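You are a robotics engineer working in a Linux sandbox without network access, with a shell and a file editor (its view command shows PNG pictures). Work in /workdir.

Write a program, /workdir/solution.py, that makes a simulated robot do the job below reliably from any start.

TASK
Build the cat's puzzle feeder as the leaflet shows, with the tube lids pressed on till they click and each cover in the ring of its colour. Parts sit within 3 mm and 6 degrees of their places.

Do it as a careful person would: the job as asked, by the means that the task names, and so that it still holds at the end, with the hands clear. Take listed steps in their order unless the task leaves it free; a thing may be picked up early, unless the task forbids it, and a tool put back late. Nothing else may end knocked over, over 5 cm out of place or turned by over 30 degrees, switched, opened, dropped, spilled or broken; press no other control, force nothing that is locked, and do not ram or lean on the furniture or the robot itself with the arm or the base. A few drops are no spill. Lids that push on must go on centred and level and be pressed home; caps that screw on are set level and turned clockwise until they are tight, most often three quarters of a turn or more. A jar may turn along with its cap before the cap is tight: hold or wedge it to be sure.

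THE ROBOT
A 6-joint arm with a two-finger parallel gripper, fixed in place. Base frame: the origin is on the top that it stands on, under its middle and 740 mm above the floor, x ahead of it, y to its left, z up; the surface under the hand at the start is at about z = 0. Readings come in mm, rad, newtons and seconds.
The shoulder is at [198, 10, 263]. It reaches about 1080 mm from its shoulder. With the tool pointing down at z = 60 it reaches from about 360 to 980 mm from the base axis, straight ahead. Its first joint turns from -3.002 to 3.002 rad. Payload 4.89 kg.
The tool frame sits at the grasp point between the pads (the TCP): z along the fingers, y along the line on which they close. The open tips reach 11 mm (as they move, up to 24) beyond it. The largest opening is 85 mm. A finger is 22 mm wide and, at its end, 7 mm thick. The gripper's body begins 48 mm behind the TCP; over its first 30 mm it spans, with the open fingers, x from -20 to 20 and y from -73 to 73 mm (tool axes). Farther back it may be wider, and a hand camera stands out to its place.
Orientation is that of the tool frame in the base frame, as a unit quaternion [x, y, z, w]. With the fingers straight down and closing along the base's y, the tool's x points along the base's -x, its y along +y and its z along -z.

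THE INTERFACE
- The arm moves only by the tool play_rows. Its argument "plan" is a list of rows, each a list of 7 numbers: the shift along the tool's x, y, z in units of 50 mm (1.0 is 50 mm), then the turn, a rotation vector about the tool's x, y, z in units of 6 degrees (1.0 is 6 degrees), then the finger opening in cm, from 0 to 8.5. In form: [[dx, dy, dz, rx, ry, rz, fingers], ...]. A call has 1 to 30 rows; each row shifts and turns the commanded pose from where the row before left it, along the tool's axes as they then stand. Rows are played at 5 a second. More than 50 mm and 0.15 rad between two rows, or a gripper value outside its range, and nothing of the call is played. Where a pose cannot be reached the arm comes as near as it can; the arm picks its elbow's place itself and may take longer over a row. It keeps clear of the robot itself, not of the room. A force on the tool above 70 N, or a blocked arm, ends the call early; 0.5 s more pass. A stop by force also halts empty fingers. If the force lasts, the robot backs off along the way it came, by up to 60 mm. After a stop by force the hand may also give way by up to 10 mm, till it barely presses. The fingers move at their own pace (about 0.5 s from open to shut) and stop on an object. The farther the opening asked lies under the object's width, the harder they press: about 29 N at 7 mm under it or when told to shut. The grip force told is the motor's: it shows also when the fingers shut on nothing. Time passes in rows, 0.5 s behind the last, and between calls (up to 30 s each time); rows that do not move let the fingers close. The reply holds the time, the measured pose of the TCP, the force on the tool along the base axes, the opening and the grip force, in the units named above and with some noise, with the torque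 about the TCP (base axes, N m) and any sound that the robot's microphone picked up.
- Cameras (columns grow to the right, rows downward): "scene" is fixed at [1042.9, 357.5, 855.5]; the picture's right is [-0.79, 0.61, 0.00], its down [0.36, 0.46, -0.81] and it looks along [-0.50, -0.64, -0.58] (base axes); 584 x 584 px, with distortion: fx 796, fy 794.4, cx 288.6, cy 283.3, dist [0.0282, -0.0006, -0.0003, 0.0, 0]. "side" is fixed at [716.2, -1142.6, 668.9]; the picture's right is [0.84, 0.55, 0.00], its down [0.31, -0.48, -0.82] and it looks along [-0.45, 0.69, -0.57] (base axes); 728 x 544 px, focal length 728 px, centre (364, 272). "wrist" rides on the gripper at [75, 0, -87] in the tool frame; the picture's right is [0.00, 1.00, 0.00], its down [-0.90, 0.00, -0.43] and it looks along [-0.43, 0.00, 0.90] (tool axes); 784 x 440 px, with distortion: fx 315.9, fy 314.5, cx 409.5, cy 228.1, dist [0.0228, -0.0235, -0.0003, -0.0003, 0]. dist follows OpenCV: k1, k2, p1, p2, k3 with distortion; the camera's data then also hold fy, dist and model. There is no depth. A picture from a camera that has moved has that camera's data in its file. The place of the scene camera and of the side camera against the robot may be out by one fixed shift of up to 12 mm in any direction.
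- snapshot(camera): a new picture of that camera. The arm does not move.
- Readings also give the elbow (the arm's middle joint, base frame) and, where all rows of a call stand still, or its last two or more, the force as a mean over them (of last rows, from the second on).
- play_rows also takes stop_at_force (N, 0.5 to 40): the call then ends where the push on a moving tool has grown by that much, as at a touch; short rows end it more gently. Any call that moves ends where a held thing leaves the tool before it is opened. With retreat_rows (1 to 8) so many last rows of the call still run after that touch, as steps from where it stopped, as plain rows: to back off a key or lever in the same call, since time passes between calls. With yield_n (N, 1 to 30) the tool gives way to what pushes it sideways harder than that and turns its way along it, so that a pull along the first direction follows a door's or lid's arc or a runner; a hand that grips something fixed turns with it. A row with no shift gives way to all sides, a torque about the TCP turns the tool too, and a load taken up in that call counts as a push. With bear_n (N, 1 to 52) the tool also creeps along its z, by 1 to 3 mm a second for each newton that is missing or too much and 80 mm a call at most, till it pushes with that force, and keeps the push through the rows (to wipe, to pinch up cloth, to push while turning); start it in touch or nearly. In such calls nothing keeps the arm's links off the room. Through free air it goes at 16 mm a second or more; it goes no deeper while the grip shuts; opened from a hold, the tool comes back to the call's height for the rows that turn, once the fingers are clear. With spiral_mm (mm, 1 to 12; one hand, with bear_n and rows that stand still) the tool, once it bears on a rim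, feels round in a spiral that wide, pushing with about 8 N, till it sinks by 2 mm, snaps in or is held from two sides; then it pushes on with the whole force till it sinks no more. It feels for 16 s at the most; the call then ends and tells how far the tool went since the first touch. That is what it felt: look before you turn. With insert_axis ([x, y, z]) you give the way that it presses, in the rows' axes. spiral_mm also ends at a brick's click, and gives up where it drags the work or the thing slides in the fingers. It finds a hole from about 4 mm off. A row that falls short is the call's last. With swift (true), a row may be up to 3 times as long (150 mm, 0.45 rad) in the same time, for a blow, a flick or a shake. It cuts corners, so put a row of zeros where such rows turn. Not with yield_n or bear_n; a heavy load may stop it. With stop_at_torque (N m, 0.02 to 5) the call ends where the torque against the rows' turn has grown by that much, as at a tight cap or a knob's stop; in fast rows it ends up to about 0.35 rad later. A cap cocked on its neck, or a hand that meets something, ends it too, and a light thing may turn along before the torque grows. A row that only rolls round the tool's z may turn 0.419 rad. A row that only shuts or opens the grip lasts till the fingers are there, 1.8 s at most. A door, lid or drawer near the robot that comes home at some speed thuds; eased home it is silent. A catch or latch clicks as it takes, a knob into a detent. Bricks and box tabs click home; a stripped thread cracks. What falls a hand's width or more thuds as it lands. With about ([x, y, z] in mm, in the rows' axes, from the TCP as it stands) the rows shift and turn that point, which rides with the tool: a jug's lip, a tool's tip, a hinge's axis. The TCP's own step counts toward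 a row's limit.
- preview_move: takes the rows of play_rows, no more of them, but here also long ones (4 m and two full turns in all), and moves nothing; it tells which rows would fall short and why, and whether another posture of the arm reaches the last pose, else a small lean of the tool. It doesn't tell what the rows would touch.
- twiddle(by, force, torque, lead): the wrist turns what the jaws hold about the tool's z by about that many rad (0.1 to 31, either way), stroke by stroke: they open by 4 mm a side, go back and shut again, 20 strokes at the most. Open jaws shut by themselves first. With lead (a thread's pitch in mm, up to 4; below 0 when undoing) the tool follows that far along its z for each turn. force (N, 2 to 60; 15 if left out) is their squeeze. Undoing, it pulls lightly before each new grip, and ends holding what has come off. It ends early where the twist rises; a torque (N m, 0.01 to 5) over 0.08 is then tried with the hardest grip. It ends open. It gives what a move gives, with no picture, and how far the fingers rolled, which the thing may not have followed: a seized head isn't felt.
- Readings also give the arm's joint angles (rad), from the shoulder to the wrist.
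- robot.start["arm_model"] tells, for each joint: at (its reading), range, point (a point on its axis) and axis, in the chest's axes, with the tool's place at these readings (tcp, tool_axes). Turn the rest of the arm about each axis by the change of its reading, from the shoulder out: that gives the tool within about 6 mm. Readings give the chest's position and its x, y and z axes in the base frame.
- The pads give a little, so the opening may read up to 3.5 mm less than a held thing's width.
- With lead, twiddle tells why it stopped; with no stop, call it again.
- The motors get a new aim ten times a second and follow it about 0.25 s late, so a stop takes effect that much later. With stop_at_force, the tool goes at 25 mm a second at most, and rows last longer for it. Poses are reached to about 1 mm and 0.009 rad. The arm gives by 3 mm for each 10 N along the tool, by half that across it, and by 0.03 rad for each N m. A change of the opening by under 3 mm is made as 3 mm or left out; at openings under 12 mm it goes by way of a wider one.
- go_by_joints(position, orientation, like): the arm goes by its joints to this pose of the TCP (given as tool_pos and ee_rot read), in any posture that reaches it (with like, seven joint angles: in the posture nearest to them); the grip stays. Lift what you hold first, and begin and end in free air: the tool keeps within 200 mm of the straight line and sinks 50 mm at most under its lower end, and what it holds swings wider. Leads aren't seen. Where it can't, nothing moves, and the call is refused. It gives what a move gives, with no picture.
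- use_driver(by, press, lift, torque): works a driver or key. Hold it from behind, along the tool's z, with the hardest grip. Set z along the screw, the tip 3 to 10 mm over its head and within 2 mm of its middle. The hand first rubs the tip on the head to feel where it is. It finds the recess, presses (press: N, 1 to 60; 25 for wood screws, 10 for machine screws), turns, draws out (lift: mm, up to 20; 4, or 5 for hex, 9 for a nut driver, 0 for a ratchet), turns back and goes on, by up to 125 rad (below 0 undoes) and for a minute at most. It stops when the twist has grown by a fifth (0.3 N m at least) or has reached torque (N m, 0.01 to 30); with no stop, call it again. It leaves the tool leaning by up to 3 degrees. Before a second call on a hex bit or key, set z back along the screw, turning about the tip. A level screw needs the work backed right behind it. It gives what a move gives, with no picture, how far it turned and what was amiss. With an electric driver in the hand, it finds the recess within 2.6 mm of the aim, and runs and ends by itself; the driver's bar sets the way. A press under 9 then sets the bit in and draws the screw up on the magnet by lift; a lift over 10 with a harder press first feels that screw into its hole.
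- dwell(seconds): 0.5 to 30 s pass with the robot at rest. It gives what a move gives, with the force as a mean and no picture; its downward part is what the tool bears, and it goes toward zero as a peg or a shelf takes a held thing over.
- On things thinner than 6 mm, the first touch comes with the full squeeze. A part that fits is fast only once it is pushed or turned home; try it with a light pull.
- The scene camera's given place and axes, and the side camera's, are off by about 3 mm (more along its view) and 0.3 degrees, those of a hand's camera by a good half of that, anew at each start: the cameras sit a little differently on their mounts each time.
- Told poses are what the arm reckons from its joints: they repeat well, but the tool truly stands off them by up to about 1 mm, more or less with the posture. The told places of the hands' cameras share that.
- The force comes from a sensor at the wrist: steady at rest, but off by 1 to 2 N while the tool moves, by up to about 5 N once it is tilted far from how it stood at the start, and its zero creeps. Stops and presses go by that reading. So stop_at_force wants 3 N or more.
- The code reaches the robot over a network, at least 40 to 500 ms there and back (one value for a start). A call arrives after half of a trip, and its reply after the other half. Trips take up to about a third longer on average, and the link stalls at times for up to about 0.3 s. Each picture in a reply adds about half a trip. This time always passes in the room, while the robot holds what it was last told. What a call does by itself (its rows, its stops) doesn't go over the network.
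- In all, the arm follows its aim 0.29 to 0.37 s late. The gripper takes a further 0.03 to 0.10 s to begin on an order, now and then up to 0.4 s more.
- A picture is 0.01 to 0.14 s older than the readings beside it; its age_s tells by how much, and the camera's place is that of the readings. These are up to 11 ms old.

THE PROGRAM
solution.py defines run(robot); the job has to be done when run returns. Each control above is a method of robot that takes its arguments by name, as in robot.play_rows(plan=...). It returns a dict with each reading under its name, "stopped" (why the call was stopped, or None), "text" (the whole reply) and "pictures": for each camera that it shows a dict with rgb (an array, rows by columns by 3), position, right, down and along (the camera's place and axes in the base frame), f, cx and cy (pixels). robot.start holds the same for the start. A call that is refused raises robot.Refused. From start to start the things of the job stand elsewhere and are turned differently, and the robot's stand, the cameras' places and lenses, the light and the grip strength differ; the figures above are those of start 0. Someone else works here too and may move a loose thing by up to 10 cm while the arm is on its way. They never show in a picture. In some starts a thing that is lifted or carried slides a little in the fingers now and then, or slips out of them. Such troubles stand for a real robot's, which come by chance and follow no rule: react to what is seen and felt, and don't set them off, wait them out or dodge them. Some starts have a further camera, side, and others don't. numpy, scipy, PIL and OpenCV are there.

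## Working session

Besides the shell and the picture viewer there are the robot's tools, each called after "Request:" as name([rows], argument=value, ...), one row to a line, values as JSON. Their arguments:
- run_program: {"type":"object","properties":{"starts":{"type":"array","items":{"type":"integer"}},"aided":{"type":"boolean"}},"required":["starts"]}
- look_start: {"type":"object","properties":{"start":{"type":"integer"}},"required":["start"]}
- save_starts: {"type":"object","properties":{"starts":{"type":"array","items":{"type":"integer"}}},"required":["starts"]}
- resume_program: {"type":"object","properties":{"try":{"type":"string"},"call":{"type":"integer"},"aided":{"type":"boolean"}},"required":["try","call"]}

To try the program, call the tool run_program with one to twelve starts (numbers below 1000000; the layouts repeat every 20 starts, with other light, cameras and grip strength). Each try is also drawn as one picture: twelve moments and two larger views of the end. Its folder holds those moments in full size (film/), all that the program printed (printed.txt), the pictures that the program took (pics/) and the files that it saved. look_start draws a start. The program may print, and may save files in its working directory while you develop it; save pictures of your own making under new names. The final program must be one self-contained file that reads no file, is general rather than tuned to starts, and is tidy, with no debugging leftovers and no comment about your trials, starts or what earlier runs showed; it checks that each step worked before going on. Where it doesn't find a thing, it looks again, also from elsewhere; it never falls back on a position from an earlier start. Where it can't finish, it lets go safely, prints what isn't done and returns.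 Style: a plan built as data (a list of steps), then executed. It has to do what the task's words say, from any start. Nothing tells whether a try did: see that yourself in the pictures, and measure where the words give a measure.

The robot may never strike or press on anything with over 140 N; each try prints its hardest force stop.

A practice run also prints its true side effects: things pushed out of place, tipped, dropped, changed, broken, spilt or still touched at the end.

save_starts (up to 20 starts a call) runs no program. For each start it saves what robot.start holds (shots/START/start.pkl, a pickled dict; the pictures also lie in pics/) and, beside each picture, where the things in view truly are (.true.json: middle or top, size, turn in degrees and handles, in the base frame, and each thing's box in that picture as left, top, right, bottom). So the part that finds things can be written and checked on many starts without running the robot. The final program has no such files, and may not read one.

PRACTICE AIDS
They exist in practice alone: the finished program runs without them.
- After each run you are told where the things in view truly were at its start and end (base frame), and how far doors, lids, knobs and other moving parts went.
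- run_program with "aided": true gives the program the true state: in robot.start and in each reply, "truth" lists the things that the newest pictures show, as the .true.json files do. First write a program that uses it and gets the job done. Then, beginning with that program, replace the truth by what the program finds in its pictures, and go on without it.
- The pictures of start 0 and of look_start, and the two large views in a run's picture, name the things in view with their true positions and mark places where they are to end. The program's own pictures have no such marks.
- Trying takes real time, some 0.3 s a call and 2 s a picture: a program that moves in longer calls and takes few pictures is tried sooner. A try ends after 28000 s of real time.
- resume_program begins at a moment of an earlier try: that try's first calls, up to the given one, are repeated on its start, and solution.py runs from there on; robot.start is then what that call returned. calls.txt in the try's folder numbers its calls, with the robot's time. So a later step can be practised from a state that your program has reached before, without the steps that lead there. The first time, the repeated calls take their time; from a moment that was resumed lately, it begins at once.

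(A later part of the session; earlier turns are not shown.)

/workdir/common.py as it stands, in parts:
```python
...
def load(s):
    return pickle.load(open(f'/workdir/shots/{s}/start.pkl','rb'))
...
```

```bash
cd /workdir && ls && cat build.sh && cat src/10_head.py src/20_shapes.py
```

```text
build.sh
common.py
cover.py
devlib.py
devworld.py
e1.py
e2.py
e3.py
e4.py
feas.py
fm.py
mk.sh
mont.py
pics
runs
shots
sol.py
solution.py
src
start0
tmp
#!/bin/bash
cd /workdir; cat src/*.py > ${1:-solution.py}
"""Builds the cat's puzzle feeder: forks into the base, tubes onto the forks, lids, covers.

Parts are found by matching edge models to the hand camera's pictures. Grips and ways are
chosen with a model of the arm and the table. Lengths are in mm, in the robot's base frame.
"""
from dataclasses import dataclass, field

import cv2
import numpy as np
from scipy.spatial.transform import Rotation

X, Y, Z = np.eye(3)


# ---------------------------------------------------------------- poses (4 x 4 matrices)

def pose(position=(0, 0, 0), rotation=np.eye(3)):
    matrix = np.eye(4)
    matrix[:3, :3], matrix[:3, 3] = rotation, position
    return matrix


def shift(x=0.0, y=0.0, z=0.0):
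    return pose((x, y, z))


def turn(axis, degrees):
    return pose(rotation=Rotation.from_rotvec(np.radians(degrees) * axis).as_matrix())


def inverse(matrix):
    return np.linalg.inv(matrix)


def transform(matrix, points):
    """Points (..., n, 3) moved by poses (..., 4, 4)."""
    return points @ np.swapaxes(matrix[..., :3, :3], -1, -2) + matrix[..., None, :3, 3]


def twist(step):
    """The pose of a shift and a rotation vector, given as six numbers."""
    return pose(step[:3], Rotation.from_rotvec(step[3:]).as_matrix())


def difference(start, end):
    """Shift and rotation vector from one pose to another, in the axes of the first."""
    step = inverse(start) @ end
    return np.r_[step[:3, 3], Rotation.from_matrix(step[:3, :3]).as_rotvec()]


def between(start, end, share):
    return start @ twist(share * difference(start, end))


def heading(matrix):
    return np.degrees(np.arctan2(matrix[1, 0], matrix[0, 0]))


def tilt(matrix):
    return np.degrees(np.arccos(np.clip(matrix[2, 2], -1, 1)))


def distance(a, b):
    return np.linalg.norm(a[:3, 3] - b[:3, 3])


def unit(vectors):
    return vectors / np.maximum(np.linalg.norm(vectors, axis=-1, keepdims=True), 1e-9)


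def hand(yaw, lean=0.0):
    """Fingers down, the camera looking toward yaw; lean swings the fingers toward the camera."""
    return turn(Z, yaw) @ turn(Y, 180 + lean)


@dataclass
class Solid:
    """A box whose upright edges may be rounded, up to a cylinder."""
    pose: np.ndarray
    half: tuple
    rounding: float = 0.0

    def moved(self, by):
        return Solid(by @ self.pose, self.half, self.rounding)

    def distance(self, points):
        q = np.abs((points - self.pose[:3, 3]) @ self.pose[:3, :3]) - self.half
        x, y, z = q[..., 0] + self.rounding, q[..., 1] + self.rounding, q[..., 2]
        flat = np.hypot(np.maximum(x, 0), np.maximum(y, 0)) + np.minimum(np.maximum(x, y), 0)
        flat -= self.rounding
        return np.hypot(np.maximum(flat, 0), np.maximum(z, 0)) + np.minimum(np.maximum(flat, z), 0)

    def hull(self):
        """Points whose convex hull is the solid."""
        angles = np.radians(np.arange(11.25, 360, 22.5))
        out = np.c_[np.cos(angles), np.sin(angles)]
        rim = np.sign(out) * (np.array(self.half[:2]) - self.rounding) + self.rounding * out
        ends = [np.c_[rim, np.full(len(rim), side * self.half[2])] for side in (-1, 1)]
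        return transform(self.pose, np.vstack(ends))


def box(x, y, z, rounding=0.0):
    """A solid from its ranges along the three axes."""
    limits = np.array([x, y, z], float)
    return Solid(pose(limits.mean(1)), tuple(np.ptp(limits, axis=1) / 2), rounding)


def cylinder(radius, low, high):
    return box((-radius, radius), (-radius, radius), (low, high), radius)


# ---------------------------------------------------------------- what the things look like

def straight(start, end, *faces, step=3.0):
    """Samples of an edge as rows of point, direction and the normals of its two faces."""
    start, end = np.array(start, float), np.array(end, float)
    count = max(int(np.linalg.norm(end - start) / step), 2)
    points = start + np.outer((np.arange(count) + 1) / (count + 1), end - start)
    return np.array([[point, unit(end - start), faces[0], faces[-1]] for point in points])


def circle(radius, z, face, wall=0, centre=(0, 0), step=3.0):
    """A level circle; wall is 1 or -1 where an outer or inner wall meets it. No face: glass."""
    angles = np.linspace(0, 2 * np.pi, max(int(2 * np.pi * radius / step), 12), endpoint=False)
    out = np.c_[np.cos(angles), np.sin(angles), 0 * angles]
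    faces = np.tile(face * Z, (len(out), 1))
    return np.stack([radius * out + [*centre, z], np.cross(Z, out), faces,
                     wall * out if wall else faces], 1)


def rectangle(x, y, z, face, wall=0, corner=0.0, step=3.0):
    """The four sides of a level rectangle, without its rounded corners."""
    sides = [straight((x[0] + corner, y[i], z), (x[1] - corner, y[i], z), face * Z,
                      wall * sign * Y if wall else face * Z, step=step)
             for i, sign in enumerate((-1, 1))]
    sides += [straight((x[i], y[0] + corner, z), (x[i], y[1] - corner, z), face * Z,
                       wall * sign * X if wall else face * Z, step=step)
              for i, sign in enumerate((-1, 1))]
    return np.vstack(sides)


@dataclass(eq=False)
class Shape:
    """A kind of thing. Its frame has the origin under its middle and z upward."""
    name: str
    solids: list                    # what the hand must keep clear of
    edges: np.ndarray               # see straight()
    barrels: list = field(default_factory=list)     # (from, to, radius): outlines of round parts
    colour: str = ""
    spots: list = field(default_factory=list)       # points that show the colour
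    round: bool = False             # a turn about z changes nothing
    rests: list = field(default_factory=list)       # ways of lying, other than upright
    grips: list = field(default_factory=list)       # (width, heights of the pinch, pad depth)

    def outline(self, eyes):
        """Edge points, their directions and which are seen, for eyes (n, 3) in its frame."""
        points, along, first, second = np.moveaxis(self.edges, 1, 0)
        sight = unit(eyes[:, None] - points)
        seen = np.maximum(np.sum(sight * first, -1), np.sum(sight * second, -1)) > 0.1
        parts = [(np.broadcast_to(points, sight.shape), np.broadcast_to(along, sight.shape),
                  seen | ~first.any(-1))]
        for start, end, radius in self.barrels:
            line = straight(start, end, Z)
            axis = line[0, 1]
            across = eyes - start - np.outer((eyes - start) @ axis, axis)
            near = np.minimum(radius / np.linalg.norm(across, axis=1, keepdims=True), 1)
            for side in (-1, 1):
                out = near * unit(across) + side * np.sqrt(1 - near ** 2) * np.cross(axis, unit(across))
                rim = line[:, 0] + radius * out[:, None]
                parts.append((rim, np.broadcast_to(axis, rim.shape),
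                              np.repeat(near < 0.6, len(line), 1)))
        return [np.concatenate(column, 1) for column in zip(*parts)]

    def hull(self):
        return np.vstack([solid.hull() for solid in self.solids])


BASE_TOP, SLOT_FLOOR, BOARD_TOP, POCKET_FLOOR = 24.0, 6.0, 12.0, 6.0
SLOTS = [(x, 40.0) for x in (-93.0, -31.0, 31.0, 93.0)]
WELLS = [(x, -42.0) for x in (-78.0, 0.0, 78.0)]
FORK_HEIGHT, TUBE_HEIGHT, PIN_HEIGHT, LID_HEIGHT = 115.0, 78.0, 56.0, 13.0
TUBE_FOOT, LID_FOOT, COVER_FOOT = 54.0, 122.0, 17.0       # heights in the finished feeder


def base_shape():
    edges = [rectangle((-125, 125), (-80, 80), BASE_TOP, 1, corner=16, step=8)]
    edges += [rectangle((x - 8.5, x + 8.5), (y - 15.5, y + 15.5), BASE_TOP, 1) for x, y in SLOTS]
    edges += [circle(radius, BASE_TOP, 1, centre=well, step=5)
              for well in WELLS for radius in (22.5, 29, 34)]
    spots = [(x, y, BASE_TOP) for x in (-112, -62, 0, 62, 112) for y in (4, 68)]
    return Shape("base", [box((-125, 125), (-80, 80), (0, BASE_TOP), 12)], np.vstack(edges),
                 colour="wood", spots=spots)


def fork_shape():
    top = FORK_HEIGHT
    edges = [rectangle((-8, 8), (-15, 15), 0, -1, wall=1)]
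    for sy in (-1, 1):
        edges += [straight((-8, 15 * sy, top), (8, 15 * sy, top), Z, sy * Y, step=2),
                  straight((-8, 6.5 * sy, top), (8, 6.5 * sy, top), Z, step=4)]
        for sx in (-1, 1):
            edges += [straight((8 * sx, 15 * sy, 6), (8 * sx, 15 * sy, top), sx * X, sy * Y, step=6),
                      straight((8 * sx, 6.5 * sy, top), (8 * sx, 15 * sy, top), Z, sx * X, step=2),
                      straight((8 * sx, 3.5 * sy, top - 14), (8 * sx, 3.5 * sy, top - 3), sx * X)]
    return Shape("fork", [box((-8, 8), (-15, 15), (0, top))], np.vstack(edges), colour="wood",
                 spots=[(0, y, z) for y in (-9, 9) for z in (20, 50, 80, 108)],
                 rests=[turn(Y, 90), turn(X, 90)],
                 grips=[(16, (100, 80), 12), (30, (100, 80), 12)])


def tube_shape():
    edges = [circle(19, TUBE_HEIGHT, 0, step=2), circle(17.2, TUBE_HEIGHT, 0, step=2),
             circle(19, 0, 0, step=8)]
    pins = [((21.5 * side, 0, PIN_HEIGHT), (29.5 * side, 0, PIN_HEIGHT), 3) for side in (-1, 1)]
    return Shape("tube", [cylinder(19, 0, TUBE_HEIGHT),
                          box((-29.5, 29.5), (-3, 3), (PIN_HEIGHT - 3, PIN_HEIGHT + 3))],
                 np.vstack(edges), barrels=[((0, 0, 0), (0, 0, TUBE_HEIGHT), 19)] + pins,
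                 rests=[turn(X, 90)], grips=[(38, (66, 30), 10)])


def lid_shape():
    edges = [circle(22, LID_HEIGHT - 0.5, 1, wall=1), circle(8, LID_HEIGHT, 1, step=2),
             circle(22, 0, -1, wall=1), circle(19.5, 0, -1)]
    return Shape("lid", [cylinder(22, 0, LID_HEIGHT)], np.vstack(edges),
                 barrels=[((0, 0, 0), (0, 0, LID_HEIGHT), 22)], colour="orange",
                 spots=list(circle(15, LID_HEIGHT - 1, 1, step=12)[:, 0]), round=True,
                 rests=[turn(X, 180), turn(X, 90)], grips=[(44, (7.5, 9, 10.5), 6)])


def cover_shape(colour):
    edges = [circle(27, 7, -1, wall=1), circle(27, 10, 1), circle(8.8, 39, 1, wall=1, step=2),
             circle(22, 0, -1)]
    return Shape(colour + " cover", [cylinder(27, 0, 13), cylinder(16, 13, 18), cylinder(9, 18, 40)],
                 np.vstack(edges), barrels=[((0, 0, 24), (0, 0, 38), 8.5)], colour=colour,
                 spots=list(circle(18, 14, 1, step=12)[:, 0]) + [(0, 0, 35)], round=True,
                 rests=[turn(X, 122)], grips=[(17.7, (30, 32), 8)])


def board_shape():
    return Shape("board", [box((-130, 130), (-90, 90), (0, BOARD_TOP), 8)],
                 rectangle((-130, 130), (-90, 90), BOARD_TOP, 1, corner=12, step=8), colour="slate",
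                 spots=[(x, y, BOARD_TOP) for x in (-115, -45, 45, 115) for y in (-72, 0, 76)])


def leaflet_shape():
    panel = shift(y=-96) @ turn(X, 60.5)
    edges = rectangle((-210, 210), (0, 304), 0, 1, step=10)
    edges[:, 0] = transform(panel, edges[:, 0])
    edges[:, 1:] = edges[:, 1:] @ panel[:3, :3].T
    spots = transform(panel, np.array([(x, y, 0) for x in (-200, -100, 0, 100, 200)
                                       for y in (12, 140, 292)]))
    return Shape("leaflet", [box((-210, 210), (0, 304), (-6, 1)).moved(panel),
                             box((-150, 150), (-60, 96), (0, 60)), box((-110, 110), (0, 96), (0, 170))],
                 edges, colour="white", spots=list(spots))


BASE, FORK, TUBE, LID = base_shape(), fork_shape(), tube_shape(), lid_shape()
BOARD, LEAFLET = board_shape(), leaflet_shape()
COVERS = {colour: cover_shape(colour) for colour in ("green", "red", "blue")}


@dataclass(eq=False)
class Thing:
    shape: Shape
    pose: np.ndarray
    score: float = 0.0
    placed: bool = False

    def solids(self):
        return [solid.moved(self.pose) for solid in self.shape.solids]
```

```bash
cd /workdir && cat src/30_view.py src/50_kin.py src/60_arm.py
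```

```text
# ---------------------------------------------------------------- pictures

def finger_hulls(opening):
    """Point sets in the tool frame whose hulls cover the gripper as its camera sees it."""
    tip, gap = finger_reach(opening), opening / 2
    profiles = [(11.5, [(gap - 0.3, tip), (gap + 7.5, tip), (gap - 0.3, tip - 38), (gap + 7.5, tip - 38)]),
                (8, [(gap + 6, tip - 6), (gap + 15, tip - 12), (gap + 17, tip - 40), (gap + 6, tip - 40)]),
                (20, [(gap, tip - 41), (gap + 14, tip - 41), (22, -90), (5, -90)]),
                (12, [(gap, tip - 38), (gap + 32, tip - 44), (70 + 0.1 * opening, -80), (20, -90)]),
                (30, [(0, -64), (40, -64), (0, -90), (40, -90)])]
    return [np.array([(x, side * y, z) for x in (-half, half) for y, z in profile])
            for half, profile in profiles for side in (-1, 1)]


def sample(image, pixels):
    """Values of an image at pixel places (..., 2), interpolated."""
    flat = np.asarray(pixels, np.float32).reshape(-1, 2)
    grid = np.pad(flat, ((0, -len(flat) % 1024), (0, 0))).reshape(-1, 1024, 2)
    values = cv2.remap(image, grid, None, cv2.INTER_LINEAR)
    return values.reshape(-1, *image.shape[2:])[:len(flat)].reshape(*pixels.shape[:-1], *image.shape[2:])


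def camera_pose(picture):
    axes = np.c_[picture["right"], picture["down"], picture["along"]]
    return pose(picture["position"], Rotation.from_matrix(axes).as_matrix())


@dataclass
class Mount:
    """Where the hand camera is told to sit on the tool, and how it truly sits against that."""
    told: np.ndarray
    error: np.ndarray = field(default_factory=pose)


class View:
    """A picture of the hand camera."""

    def __init__(self, picture, mount, opening):
        self.mount, self.told = mount, camera_pose(picture)
        self.focal = np.array([picture["f"], picture.get("fy", picture["f"])])
        self.centre = np.array([picture["cx"], picture["cy"]])
        self.lens = np.array(picture.get("dist", np.zeros(5)), float)
        self.rgb = np.asarray(picture["rgb"])[..., :3].astype(np.float32)
        self.size = np.array(self.rgb.shape[1::-1])
        self.clear = np.zeros(self.rgb.shape[:2], np.uint8)
        self.clear[3:-3, 3:-3] = 1
        for hull in finger_hulls(opening):
            self.paint(self.clear, transform(self.tool, hull), 0)

    @property
    def camera(self):
        return self.told @ self.mount.error

    @property
    def tool(self):
        return self.told @ inverse(self.mount.told)

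    def project(self, points, camera=None):
        """Pixel places of points; those beside or behind the camera land far outside."""
        camera = self.camera if camera is None else camera
        local = (points - camera[:3, 3]) @ camera[:3, :3]
        flat = np.clip(local[..., :2] / np.maximum(local[..., 2:], 1.0), -30, 30)
        x, y = flat[..., 0], flat[..., 1]
        k1, k2, p1, p2, k3 = self.lens
        r2 = np.minimum(x * x + y * y, 2.4)
        scale = 1 + r2 * (k1 + r2 * (k2 + r2 * k3))
        bent = np.stack([x * scale + 2 * p1 * x * y + p2 * (r2 + 2 * x * x),
                         y * scale + 2 * p2 * x * y + p1 * (r2 + 2 * y * y)], -1)
        return bent * self.focal + self.centre

    def paint(self, mask, points, value):
        """Fills the outline of a convex body into a mask."""
        cv2.fillConvexPoly(mask, cv2.convexHull(np.round(self.project(points)).astype(np.int32)), value)


# ---------------------------------------------------------------- the arm as a model

class Kinematics:
    """The six joints in the posture that the arm works in: elbow up, wrist ahead."""

    def __init__(self, start):
        model = start["arm_model"]
        used = [i for i, (low, high) in enumerate(model["range"]) if high > low]
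        chest = np.array(start["chest position"])
        points = np.array(model["point"])[used] + chest
        axes = np.array(model["axis"])[used]
        tcp = np.array(model["tcp"]) + chest
        side = axes[1]
        self.origin = points[0]
        self.offsets = (points[1:5] - self.origin) @ side
        self.upper = np.linalg.norm(np.cross(points[2] - points[1], side))
        self.fore = np.linalg.norm(np.cross(points[3] - points[2], side))
        self.wrist = abs((tcp - points[4]) @ axes[4])
        self.tool = abs((tcp - points[4]) @ axes[5])
        self.limits = np.array(model["range"])[used] + [0.04, -0.04]
        self.limits[2, 0] = 0.2
        self.limits[4] = 0.35, np.pi - 0.35

    def joints(self, tools):
        """Joint angles for tool poses (n, 4, 4), with nan where there are none."""
        x, z = tools[:, :3, 0], tools[:, :3, 2]
        centre = tools[:, :3, 3] - self.tool * z - self.origin
        with np.errstate(invalid="ignore"):
            q1 = np.arctan2(centre[:, 1], centre[:, 0])
            q1 -= np.arcsin(self.offsets[3] / np.hypot(centre[:, 0], centre[:, 1]))
            ahead = np.c_[np.cos(q1), np.sin(q1), 0 * q1]
            side = np.cross(Z, ahead)
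            link = unit(np.cross(z, side))
            wrist = centre - self.wrist * link
            out, up = np.sum(wrist * ahead, 1), wrist[:, 2]
            q3 = np.arccos((out ** 2 + up ** 2 - self.upper ** 2 - self.fore ** 2)
                           / (2 * self.upper * self.fore))
            q2 = np.arctan2(out, up)
            q2 -= np.arctan2(self.fore * np.sin(q3), self.upper + self.fore * np.cos(q3))
            q4 = q2 + q3 + np.arctan2(link[:, 2], np.sum(link * ahead, 1))
            q5 = np.arccos(np.sum(z * side, 1))
            q6 = np.arctan2(np.sum(x * np.cross(link, z), 1), -np.sum(x * link, 1))
            q = np.c_[q1, q2, q3, q4, q5, q6]
            q[~np.all((q >= self.limits[:, 0]) & (q <= self.limits[:, 1]), 1)] = np.nan
        return q

    def chain(self, q):
        """Tool poses and the links, as (from, to, radius), for joint angles (n, 6)."""
        ahead = np.c_[np.cos(q[:, 0]), np.sin(q[:, 0]), np.zeros(len(q))]
        side = np.cross(Z, ahead)

        def toward(angle):
            return np.sin(angle)[:, None] * ahead + np.cos(angle)[:, None] * Z

        elbow = self.origin + self.upper * toward(q[:, 1])
        wrist = elbow + self.fore * toward(q[:, 1] + q[:, 2])
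        link = toward(q[:, 1] + q[:, 2] - q[:, 3] + np.pi / 2)
        z = np.cos(q[:, 4:5]) * side + np.sin(q[:, 4:5]) * np.cross(side, link)
        x = -np.cos(q[:, 5:6]) * link + np.sin(q[:, 5:6]) * np.cross(link, z)
        upper, fore, _, outer = (offset * side for offset in self.offsets)
        centre = wrist + outer + self.wrist * link
        tools = np.tile(np.eye(4), (len(q), 1, 1))
        tools[:, :3] = np.stack([x, np.cross(z, x), z, centre + self.tool * z], -1)
        links = [(self.origin + 0 * side, self.origin + 1.05 * upper, 62),
                 (self.origin + upper, elbow + upper, 54),
                 (elbow + fore, wrist + fore, 42),
                 (elbow + fore, elbow + 1.05 * upper, 60),
                 (wrist - 20 * side, wrist + outer, 43),
                 (wrist + outer - 15 * link, centre + 10 * link, 43),
                 (centre - 20 * z, centre + (self.tool - 115) * z, 43)]
        return tools, links


def finger_reach(opening):
    """How far the finger tips stand beyond the TCP; they swing forward as they shut."""
    return 11 + 0.92 * (np.sqrt(57.15 ** 2 - (opening / 2 - 4.85) ** 2) - 43)


def hand_balls(opening):
    """The gripper and its camera as balls (x, y, z, radius) in the tool frame."""
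    tip, gap, outer = finger_reach(opening), opening / 2, 50 + 0.12 * opening
    balls = [(x, gap + 3.6, tip - z, 3.6) for x in (-7.6, 0, 7.6) for z in (3.6, 10, 17, 24, 31)]
    balls += [(0, gap + 7.5, tip - z, 7.5) for z in (19, 27, 35)]
    balls += [(x, gap + y, tip - z, 11) for x in (-6, 6) for y, z in ((9, 46), (23, 52))]
    balls += [(x, y * outer, z, 15) for x in (-6, 6) for y in (0.6, 1) for z in (-60, -80)]
    balls += [(75, y, -97, 20) for y in (8, 26)] + [(48, 10, -110, 20)]
    balls += [(x, -y, z, radius) for x, y, z, radius in balls]
    return np.array(balls + [(0, 0, -70, 22), (0, 0, -100, 38)])


def segment_distance(points, start, end):
    """From points (n, m, 3) to n segments."""
    line, offset = (end - start)[:, None], points - start[:, None]
    share = np.clip(np.sum(offset * line, -1) / np.sum(line * line, -1), 0, 1)
    return np.linalg.norm(offset - share[..., None] * line, axis=-1)


STAND = [box((-300, 150), (-212, 212), (70, 100)), cylinder(76, 100, 200).moved(shift(60))]
ARM_MARGIN = 10.0


class Space:
    """Tells how much room the arm, its hand and a load have among a set of solids."""

    def __init__(self, kinematics, solids, opening, load=()):
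        self.kinematics, self.solids = kinematics, list(solids) + STAND
        self.balls = np.vstack([hand_balls(opening), *load])

    def room(self, q):
        """The least clearance for each set of joint angles; a large negative where it is nan."""
        valid = ~np.isnan(q[:, 0])
        room = np.full(len(q), -1000.0)
        if not valid.any():
            return room
        tools, links = self.kinematics.chain(q[valid])
        points, radii = transform(tools, self.balls[:, :3]), self.balls[:, 3]
        gaps = [segment_distance(points, a, b) - radii - radius for a, b, radius in links[:3]]
        for a, b, radius in links[1:]:
            count = int(np.linalg.norm(a[0] - b[0]) / 35) + 2
            points = np.concatenate([points, np.linspace(a, b, count, axis=1)], 1)
            radii = np.r_[radii, np.full(count, radius + ARM_MARGIN)]
        gaps += [solid.distance(points) - radii for solid in self.solids]
        gaps.append(points[..., 2] - radii + TABLE_ALLOWANCE)
        room[valid] = np.min([gap.min(1) for gap in gaps], 0)
        return room

    def room_at(self, tools):
        return self.room(self.kinematics.joints(np.asarray(tools)))

    def room_along(self, start, end):
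        """The least clearance on the straight line between two tool poses."""
        count = int(distance(start, end) / 8) + 3
        return self.room_at([between(start, end, s) for s in np.linspace(0, 1, count)]).min()

    def sweep(self, a, b):
        """Joint angles from a to b, so close that no part of the arm skips an obstacle."""
        span = np.abs(b - a) @ [900, 900, 550, 350, 350, 120]
        return np.linspace(a, b, int(span / 14) + 2)

    def way(self, start, goal):
        """Joint angles that lead from one tool pose to another with room to spare, or None."""
        ends = self.kinematics.joints(np.array([start, goal]))
        if np.isnan(ends).any():
            return None
        room = self.room(ends)

        def clear(corners, wanted):
            q = np.vstack([self.sweep(a, b) for a, b in zip(corners, corners[1:])])
            tcp = self.kinematics.chain(q)[0][:, :3, 3]
            needed = np.full(len(q), wanted)
            for end, end_room in zip((start, goal), room):
                away = np.linalg.norm(tcp - end[:3, 3], axis=1)
                needed = np.minimum(needed, end_room - 1.5 + 0.1 * away)
            return np.all(self.room(q[::6]) >= needed[::6]) and np.all(self.room(q) >= needed)

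        for wanted in (25.0, 10.0):
            for stops in self.detours(start, goal):
                corners = self.kinematics.joints(np.array([start, *stops, goal]))
                if not np.isnan(corners).any() and clear(corners, wanted):
                    return corners
        return None

    def detours(self, start, goal):
        """Lists of poses to pass through, the shortest first."""
        def raised(tool, height):
            return shift(z=max(height - tool[2, 3], 0)) @ tool

        def backed(tool):
            return tool @ shift(z=-90)

        yield []
        for height in (130, 200, 270, 340):
            yield [raised(start, height), raised(goal, height)]
        middle = (start[:3, 3] + goal[:3, 3]) / 2
        hubs = [pose((x, y, z)) @ hand(yaw) for z in (280, 380) for x in (430, 560)
                for y in (np.clip(middle[1], -650, -300), -480) for yaw in (-50, -140, 40)]
        for hub in hubs:
            for first in (raised(start, 270), backed(start), raised(start, 150), start):
                for last in (raised(goal, 270), backed(goal), raised(goal, 150), goal):
                    yield [first, hub, last]

TABLE_ALLOWANCE = 2.0

# ---------------------------------------------------------------- moving the arm

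class Trouble(Exception):
    """A step did not go as meant."""


class Arm:
    """Moves the tool to poses in the base frame."""

    def __init__(self, robot):
        self.robot, self.reading = robot, robot.start
        self.kinematics = Kinematics(robot.start)
        self.aim = self.tool
        self.opening = min(self.width, 85.0)
        self.heard = ""
        self.mount = Mount(inverse(self.tool) @ camera_pose(robot.start["pictures"]["wrist"]))

    @property
    def tool(self):
        return pose(self.reading["tool_pos"], Rotation.from_quat(self.reading["ee_rot"]).as_matrix())

    @property
    def width(self):
        return self.reading["grip_width"]

    def rows(self, poses):
        steps = [difference(a, b) for a, b in zip([self.aim, *poses], poses)]
        return [[*map(float, step[:3] / 50), *map(float, np.degrees(step[3:]) / 6), self.opening / 10]
                for step in steps]

    def play(self, poses, **options):
        """Plays one row for each pose. Returns why it stopped early, or None."""
        for first in range(0, len(poses), 30):
            batch = poses[first:first + 30]
            self.reading = self.robot.play_rows(plan=self.rows(batch), **options)
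            self.heard += str(self.reading.get("heard", ""))
            stopped = self.reading["stopped"]
            self.aim = self.tool if stopped or "bear_n" in options else batch[-1]
            if stopped:
                return stopped
        return None

    def line(self, goal, step=25.0, **options):
        change = difference(self.aim, goal)
        count = int(max(np.linalg.norm(change[:3]) / step, np.linalg.norm(change[3:]) / 0.12)) + 1
        return self.play([between(self.aim, goal, (i + 1) / count) for i in range(count)], **options)

    def travel(self, goal, space):
        """Goes to a pose on a way that keeps clear of everything known."""
        corners = space.way(self.aim, goal)
        if corners is None:
            raise Trouble("no clear way")
        poses = []
        for a, b in zip(corners, corners[1:]):
            fine = self.kinematics.chain(np.linspace(a, b, 400))[0]
            last = fine[0]
            for tool in fine:
                turned = np.arccos(np.clip((np.sum(last[:3, :3] * tool[:3, :3]) - 1) / 2, -1, 1))
                if distance(last, tool) > 36 or turned > 0.125:
                    poses.append(tool)
                    last = tool
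            poses.append(fine[-1])
        stopped = self.play(poses + [goal])
        if stopped:
            raise Trouble(stopped)

    def fingers(self, opening):
        self.opening = float(np.clip(opening, 0, 85))
        self.play([self.aim])

    def look(self):
        return View(self.robot.snapshot(camera="wrist")["pictures"]["wrist"], self.mount, self.width)
```

```bash
cd /workdir && cat common.py devworld.py e4.py mont.py
```

```text
import pickle, json, numpy as np, cv2
def load(s):
    return pickle.load(open(f'/workdir/shots/{s}/start.pkl','rb'))
def truth(s):
    out=[]
    for c in ('scene','side','wrist'):
        try: T=json.load(open(f'/workdir/shots/{s}/pics/000_{c}.true.json'))['things']
        except FileNotFoundError: continue
        for t in T:
            if not any(o['name']==t['name'] and o['centre']==t['centre'] for o in out): out.append(t)
    return out
def proj(c,P):
    P=np.asarray(P,float); d=P-c['position']
    z=d@c['along']; x=(d@c['right'])/z; y=(d@c['down'])/z
    k1,k2,p1,p2,k3=c.get('dist',np.zeros(5)); r2=x*x+y*y; s=1+r2*(k1+r2*(k2+r2*k3))
    xd=x*s+2*p1*x*y+p2*(r2+2*x*x); yd=y*s+p1*(r2+2*y*y)+2*p2*x*y
    return np.stack([c['f']*xd+c['cx'],c.get('fy',c['f'])*yd+c['cy']],-1)
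def rect(c,o,u,v,n,m,res):
    I,J=np.meshgrid((np.arange(n)-n/2)*res,(np.arange(m)-m/2)*res)
    P=np.array(o,float)+I[...,None]*np.array(u)+J[...,None]*np.array(v)
    uv=proj(c,P).astype(np.float32)
    return cv2.remap(c['rgb'],uv[...,0],uv[...,1],cv2.INTER_CUBIC)
def grid(im,res,step=10):
    im=im.copy(); h,w=im.shape[:2]
    for k in range(-40,41):
        x=int(round(w/2+k*step/res)); y=int(round(h/2+k*step/res))
        if 0<=x<w: im[::3,x]=(0,255,255) if k else (255,0,255)
        if 0<=y<h: im[y,::3]=(0,255,255) if k else (255,0,255)
    return im
def pk(f):
    import glob
    return pickle.load(open(sorted(glob.glob(f))[0],'rb'))
def save(im,n='a'): cv2.imwrite(f'/workdir/tmp/{n}.png',im[:,:,::-1])
def ray(c,uv):
    K=np.array([[c['f'],0,c['cx']],[0,c.get('fy',c['f']),c['cy']],[0,0,1]])
    x,y=cv2.undistortPoints(np.array([[uv]],float),K,np.array(c.get('dist',np.zeros(5)),float))[0,0]
    d=x*c['right']+y*c['down']+c['along']; return d/np.linalg.norm(d)
def tri(obs):
    A=np.zeros((3,3));b=np.zeros(3)
    for c,uv in obs:
        d=ray(c,uv);M=np.eye(3)-np.outer(d,d);A+=M;b+=M@c['position']
    return np.linalg.solve(A,b)
def onz(c,uv,z):
    d=ray(c,uv); return c['position']+d*(z-c['position'][2])/d[2]
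def things_from(truth):
    out=[]
    for t in truth:
        n=t['name']
        if 'size' not in t:
            out.append(Thing(Shape('cloth',[cylinder(100,0,50),cylinder(60,0,110)],np.zeros((0,4,3))),shift(*t['centre'][:2]))); continue
        sh={'puzzle feeder base':BASE,'bamboo fork':FORK,'treat tube':TUBE,'tube lid':LID,'puzzle feeder leaflet':LEAFLET}.get(n) or (BOARD if 'board' in n else COVERS[n.split()[0]])
        P=shift(*t['centre'])@turn(Z,t['yaw'])
        if t['tilt']>60: P=P@turn(X,90)
        P=P@shift(z=-t['size'][2]/2)
        if t['tilt']==0: P[2,3]=t['foot_top_z'][0]
        out.append(Thing(sh,P))
    return out
import pickle
SURVEY = [(450, 40, 390, -90, -15), (290, 10, 390, -90, -15), (230, -230, 390, -45, -15),
          (600, -350, 390, -180, -15), (260, -520, 390, 0, 0), (500, -600, 390, -180, 0),
          (480, -740, 310, -120, -15), (200, -750, 340, -45, -15), (200, -800, 380, 0, 0)]
def run(robot):
    a=Arm(robot); log=[]; truth={}
    def upd(T):
        for t in T or []: truth[t['name'],tuple(np.round(np.array(t['centre'])/8))]=t
    def snap(tag):
        r=robot.snapshot(camera='wrist'); upd(r.get('truth'))
        log.append(dict(tag=tag,pic=r['pictures']['wrist'],last={k:v for k,v in a.reading.items() if k not in('pictures','truth')}))
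    upd(robot.start['truth'])
    a.line(shift(z=max(370-a.aim[2,3],0))@a.aim,step=36)
    walls=[box((-80,170),(-830,-230),(0,150)),box((-80,80),(-830,-230),(0,275)),box((80,680),(-1100,200),(0,140))]
    for s in SURVEY:
        try: a.travel(pose(s[:3])@hand(*s[3:]),Space(a.kinematics,walls,85)); snap('survey')
        except Trouble as e: print('survey',s,e)
    T=[]
    for t in truth.values():
        if not any(u['name']==t['name'] and np.linalg.norm(np.subtract(u['centre'],t['centre']))<5 for u in T): T.append(t)
    things=things_from(T); print(len(things))
    sp=Space(a.kinematics,[x for o in things for x in o.solids()],85)
    rng=np.random.default_rng(int(robot.start['tool_pos'][0]*10)%1000)
    for i in np.argsort([t.pose[1,3] for t in things]):
        t=things[i]
        if not (t.shape.grips or t.shape is BASE): continue
        c=transform(t.pose,t.shape.hull()); c=(c.max(0)+c.min(0))/2+[0,0,25 if t.shape is FORK else 0]
        prev=None
        for dist in ((210,175) if t.shape is not BASE else (260,230,200,260)):
            C=[]
            for yaw in range(-180,180,15):
                for lean in (-45,-30,-15,0,15,30):
                    H=hand(yaw,lean); cam=H@a.mount.told; H=shift(*(c-cam[:3,3]-dist*cam[:3,2]))@H
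                    d=cam[:3,2]; C.append((abs(lean)/15+rng.random()+np.linalg.norm(difference(a.aim,H)[3:])*1.2+(0 if prev is None else 6*max(d@prev-0.82,0)/.18),H,d))
            C.sort(key=lambda x:x[0]); room=sp.room_at([x[1] for x in C])
            for (cost,H,d),r in zip(C,room):
                if r>12 and sp.way(a.aim,H) is not None:
                    try: a.travel(H,sp); a.play([a.aim]); snap(int(i)); prev=d
                    except Trouble as e: print('look',t.shape.name,H[:3,3],e)
                    break
            else: print('no view',t.shape.name,c)
    pickle.dump(dict(start={k:v for k,v in robot.start.items() if k!='truth'},truth=T,log=log),open('data.pkl','wb'))
import sys,glob,pickle,cv2,numpy as np
fs=[]
for a in sys.argv[2:]: fs+=sorted(glob.glob(a))
ims=[]
for f in fs:
    if f.endswith('.pkl'): im=pickle.load(open(f,'rb'))['pic']['rgb'][:,:,::-1].copy()
    else: im=cv2.imread(f)
    im=cv2.resize(im,(784,440)) if im.shape[:2]!=(440,784) else im
    cv2.putText(im,'/'.join(f.split('/')[-1:]),(5,430),0,0.6,(0,255,255),1); ims.append(im)
c=int(sys.argv[1])
while len(ims)%c: ims.append(ims[0]*0)
M=np.vstack([np.hstack(ims[i:i+c]) for i in range(0,len(ims),c)])
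if M.shape[1]>1600: M=cv2.resize(M,None,fx=1600/M.shape[1],fy=1600/M.shape[1],interpolation=cv2.INTER_AREA)
cv2.imwrite('/workdir/tmp/a.png',M)
```

```bash
cd /workdir && cat > ds.py <<'EOF'
import pickle, glob, numpy as np, cv2
def dataset(s):
    f=sorted(glob.glob(f'/workdir/runs/*_start{s}/data.pkl'))[0]
    return pickle.load(open(f,'rb'))
STARTS=[1,2,5,7,9,10,12,13,17]
def montage(ims,c,name='a',maxw=1600):
    ims=[np.clip(i,0,255).astype(np.uint8) for i in ims]
    while len(ims)%c: ims.append(ims[0]*0)
    M=np.vstack([np.hstack(ims[i:i+c]) for i in range(0,len(ims),c)])
    if M.shape[1]>maxw: M=cv2.resize(M,None,fx=maxw/M.shape[1],fy=maxw/M.shape[1],interpolation=cv2.INTER_AREA)
    cv2.imwrite(f'/workdir/tmp/{name}.png',M[:,:,::-1])
EOF
python3 -c "
from ds import *
D=dataset(2)
montage([l['pic']['rgb'] for l in D['log'] if l['tag']=='survey'],3,maxw=2000)
for t in D['truth']: print(t['name'],t['centre'],t.get('yaw'),t.get('tilt'),t.get('foot_top_z'))
"
```

```text
puzzle feeder base [321.0, -598.0, 12.0] 91.0 0 [0.0, 24.0]
bamboo fork [134.0, -952.0, 58.0] 138.0 0 [0.0, 115.0]
bamboo fork [305.0, -915.0, 64.0] 90.0 0 [6.0, 121.0]
bamboo fork [305.0, -855.0, 64.0] 90.0 0 [6.0, 121.0]
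bamboo fork [224.0, -812.0, 58.0] -150.0 0 [0.0, 115.0]
treat tube [317.0, -381.0, 45.0] 91.0 0 [6.0, 84.0]
treat tube [316.0, -293.0, 45.0] 91.0 0 [6.0, 84.0]
treat tube [246.0, -371.0, 39.0] 38.0 0 [0.0, 78.0]
blue well cover [557.0, -596.0, 20.0] -119.0 0 [0.0, 40.0]
red well cover [389.0, -800.0, 26.0] 90.0 0 [6.0, 46.0]
green well cover [608.0, -783.0, 20.0] -68.0 0 [0.0, 40.0]
tube lid [452.0, -374.0, 16.0] -16.0 28 [-3.0, 34.0]
tube lid [435.0, -296.0, 19.0] -20.0 0 [12.0, 25.0]
tube lid [323.0, -156.0, 16.0] -156.0 28 [-3.0, 35.0]
puzzle feeder leaflet [42.0, -587.0, 133.0] 85.0 0 [0.0, 265.0]
feeder tube board [354.0, -292.0, 6.0] 91.0 0 [0.0, 12.0]
teal t-shirt [293.0, -21.0, 34.0] None None None
feeder fork board [345.0, -885.0, 6.0] 90.0 0 [0.0, 12.0]
```

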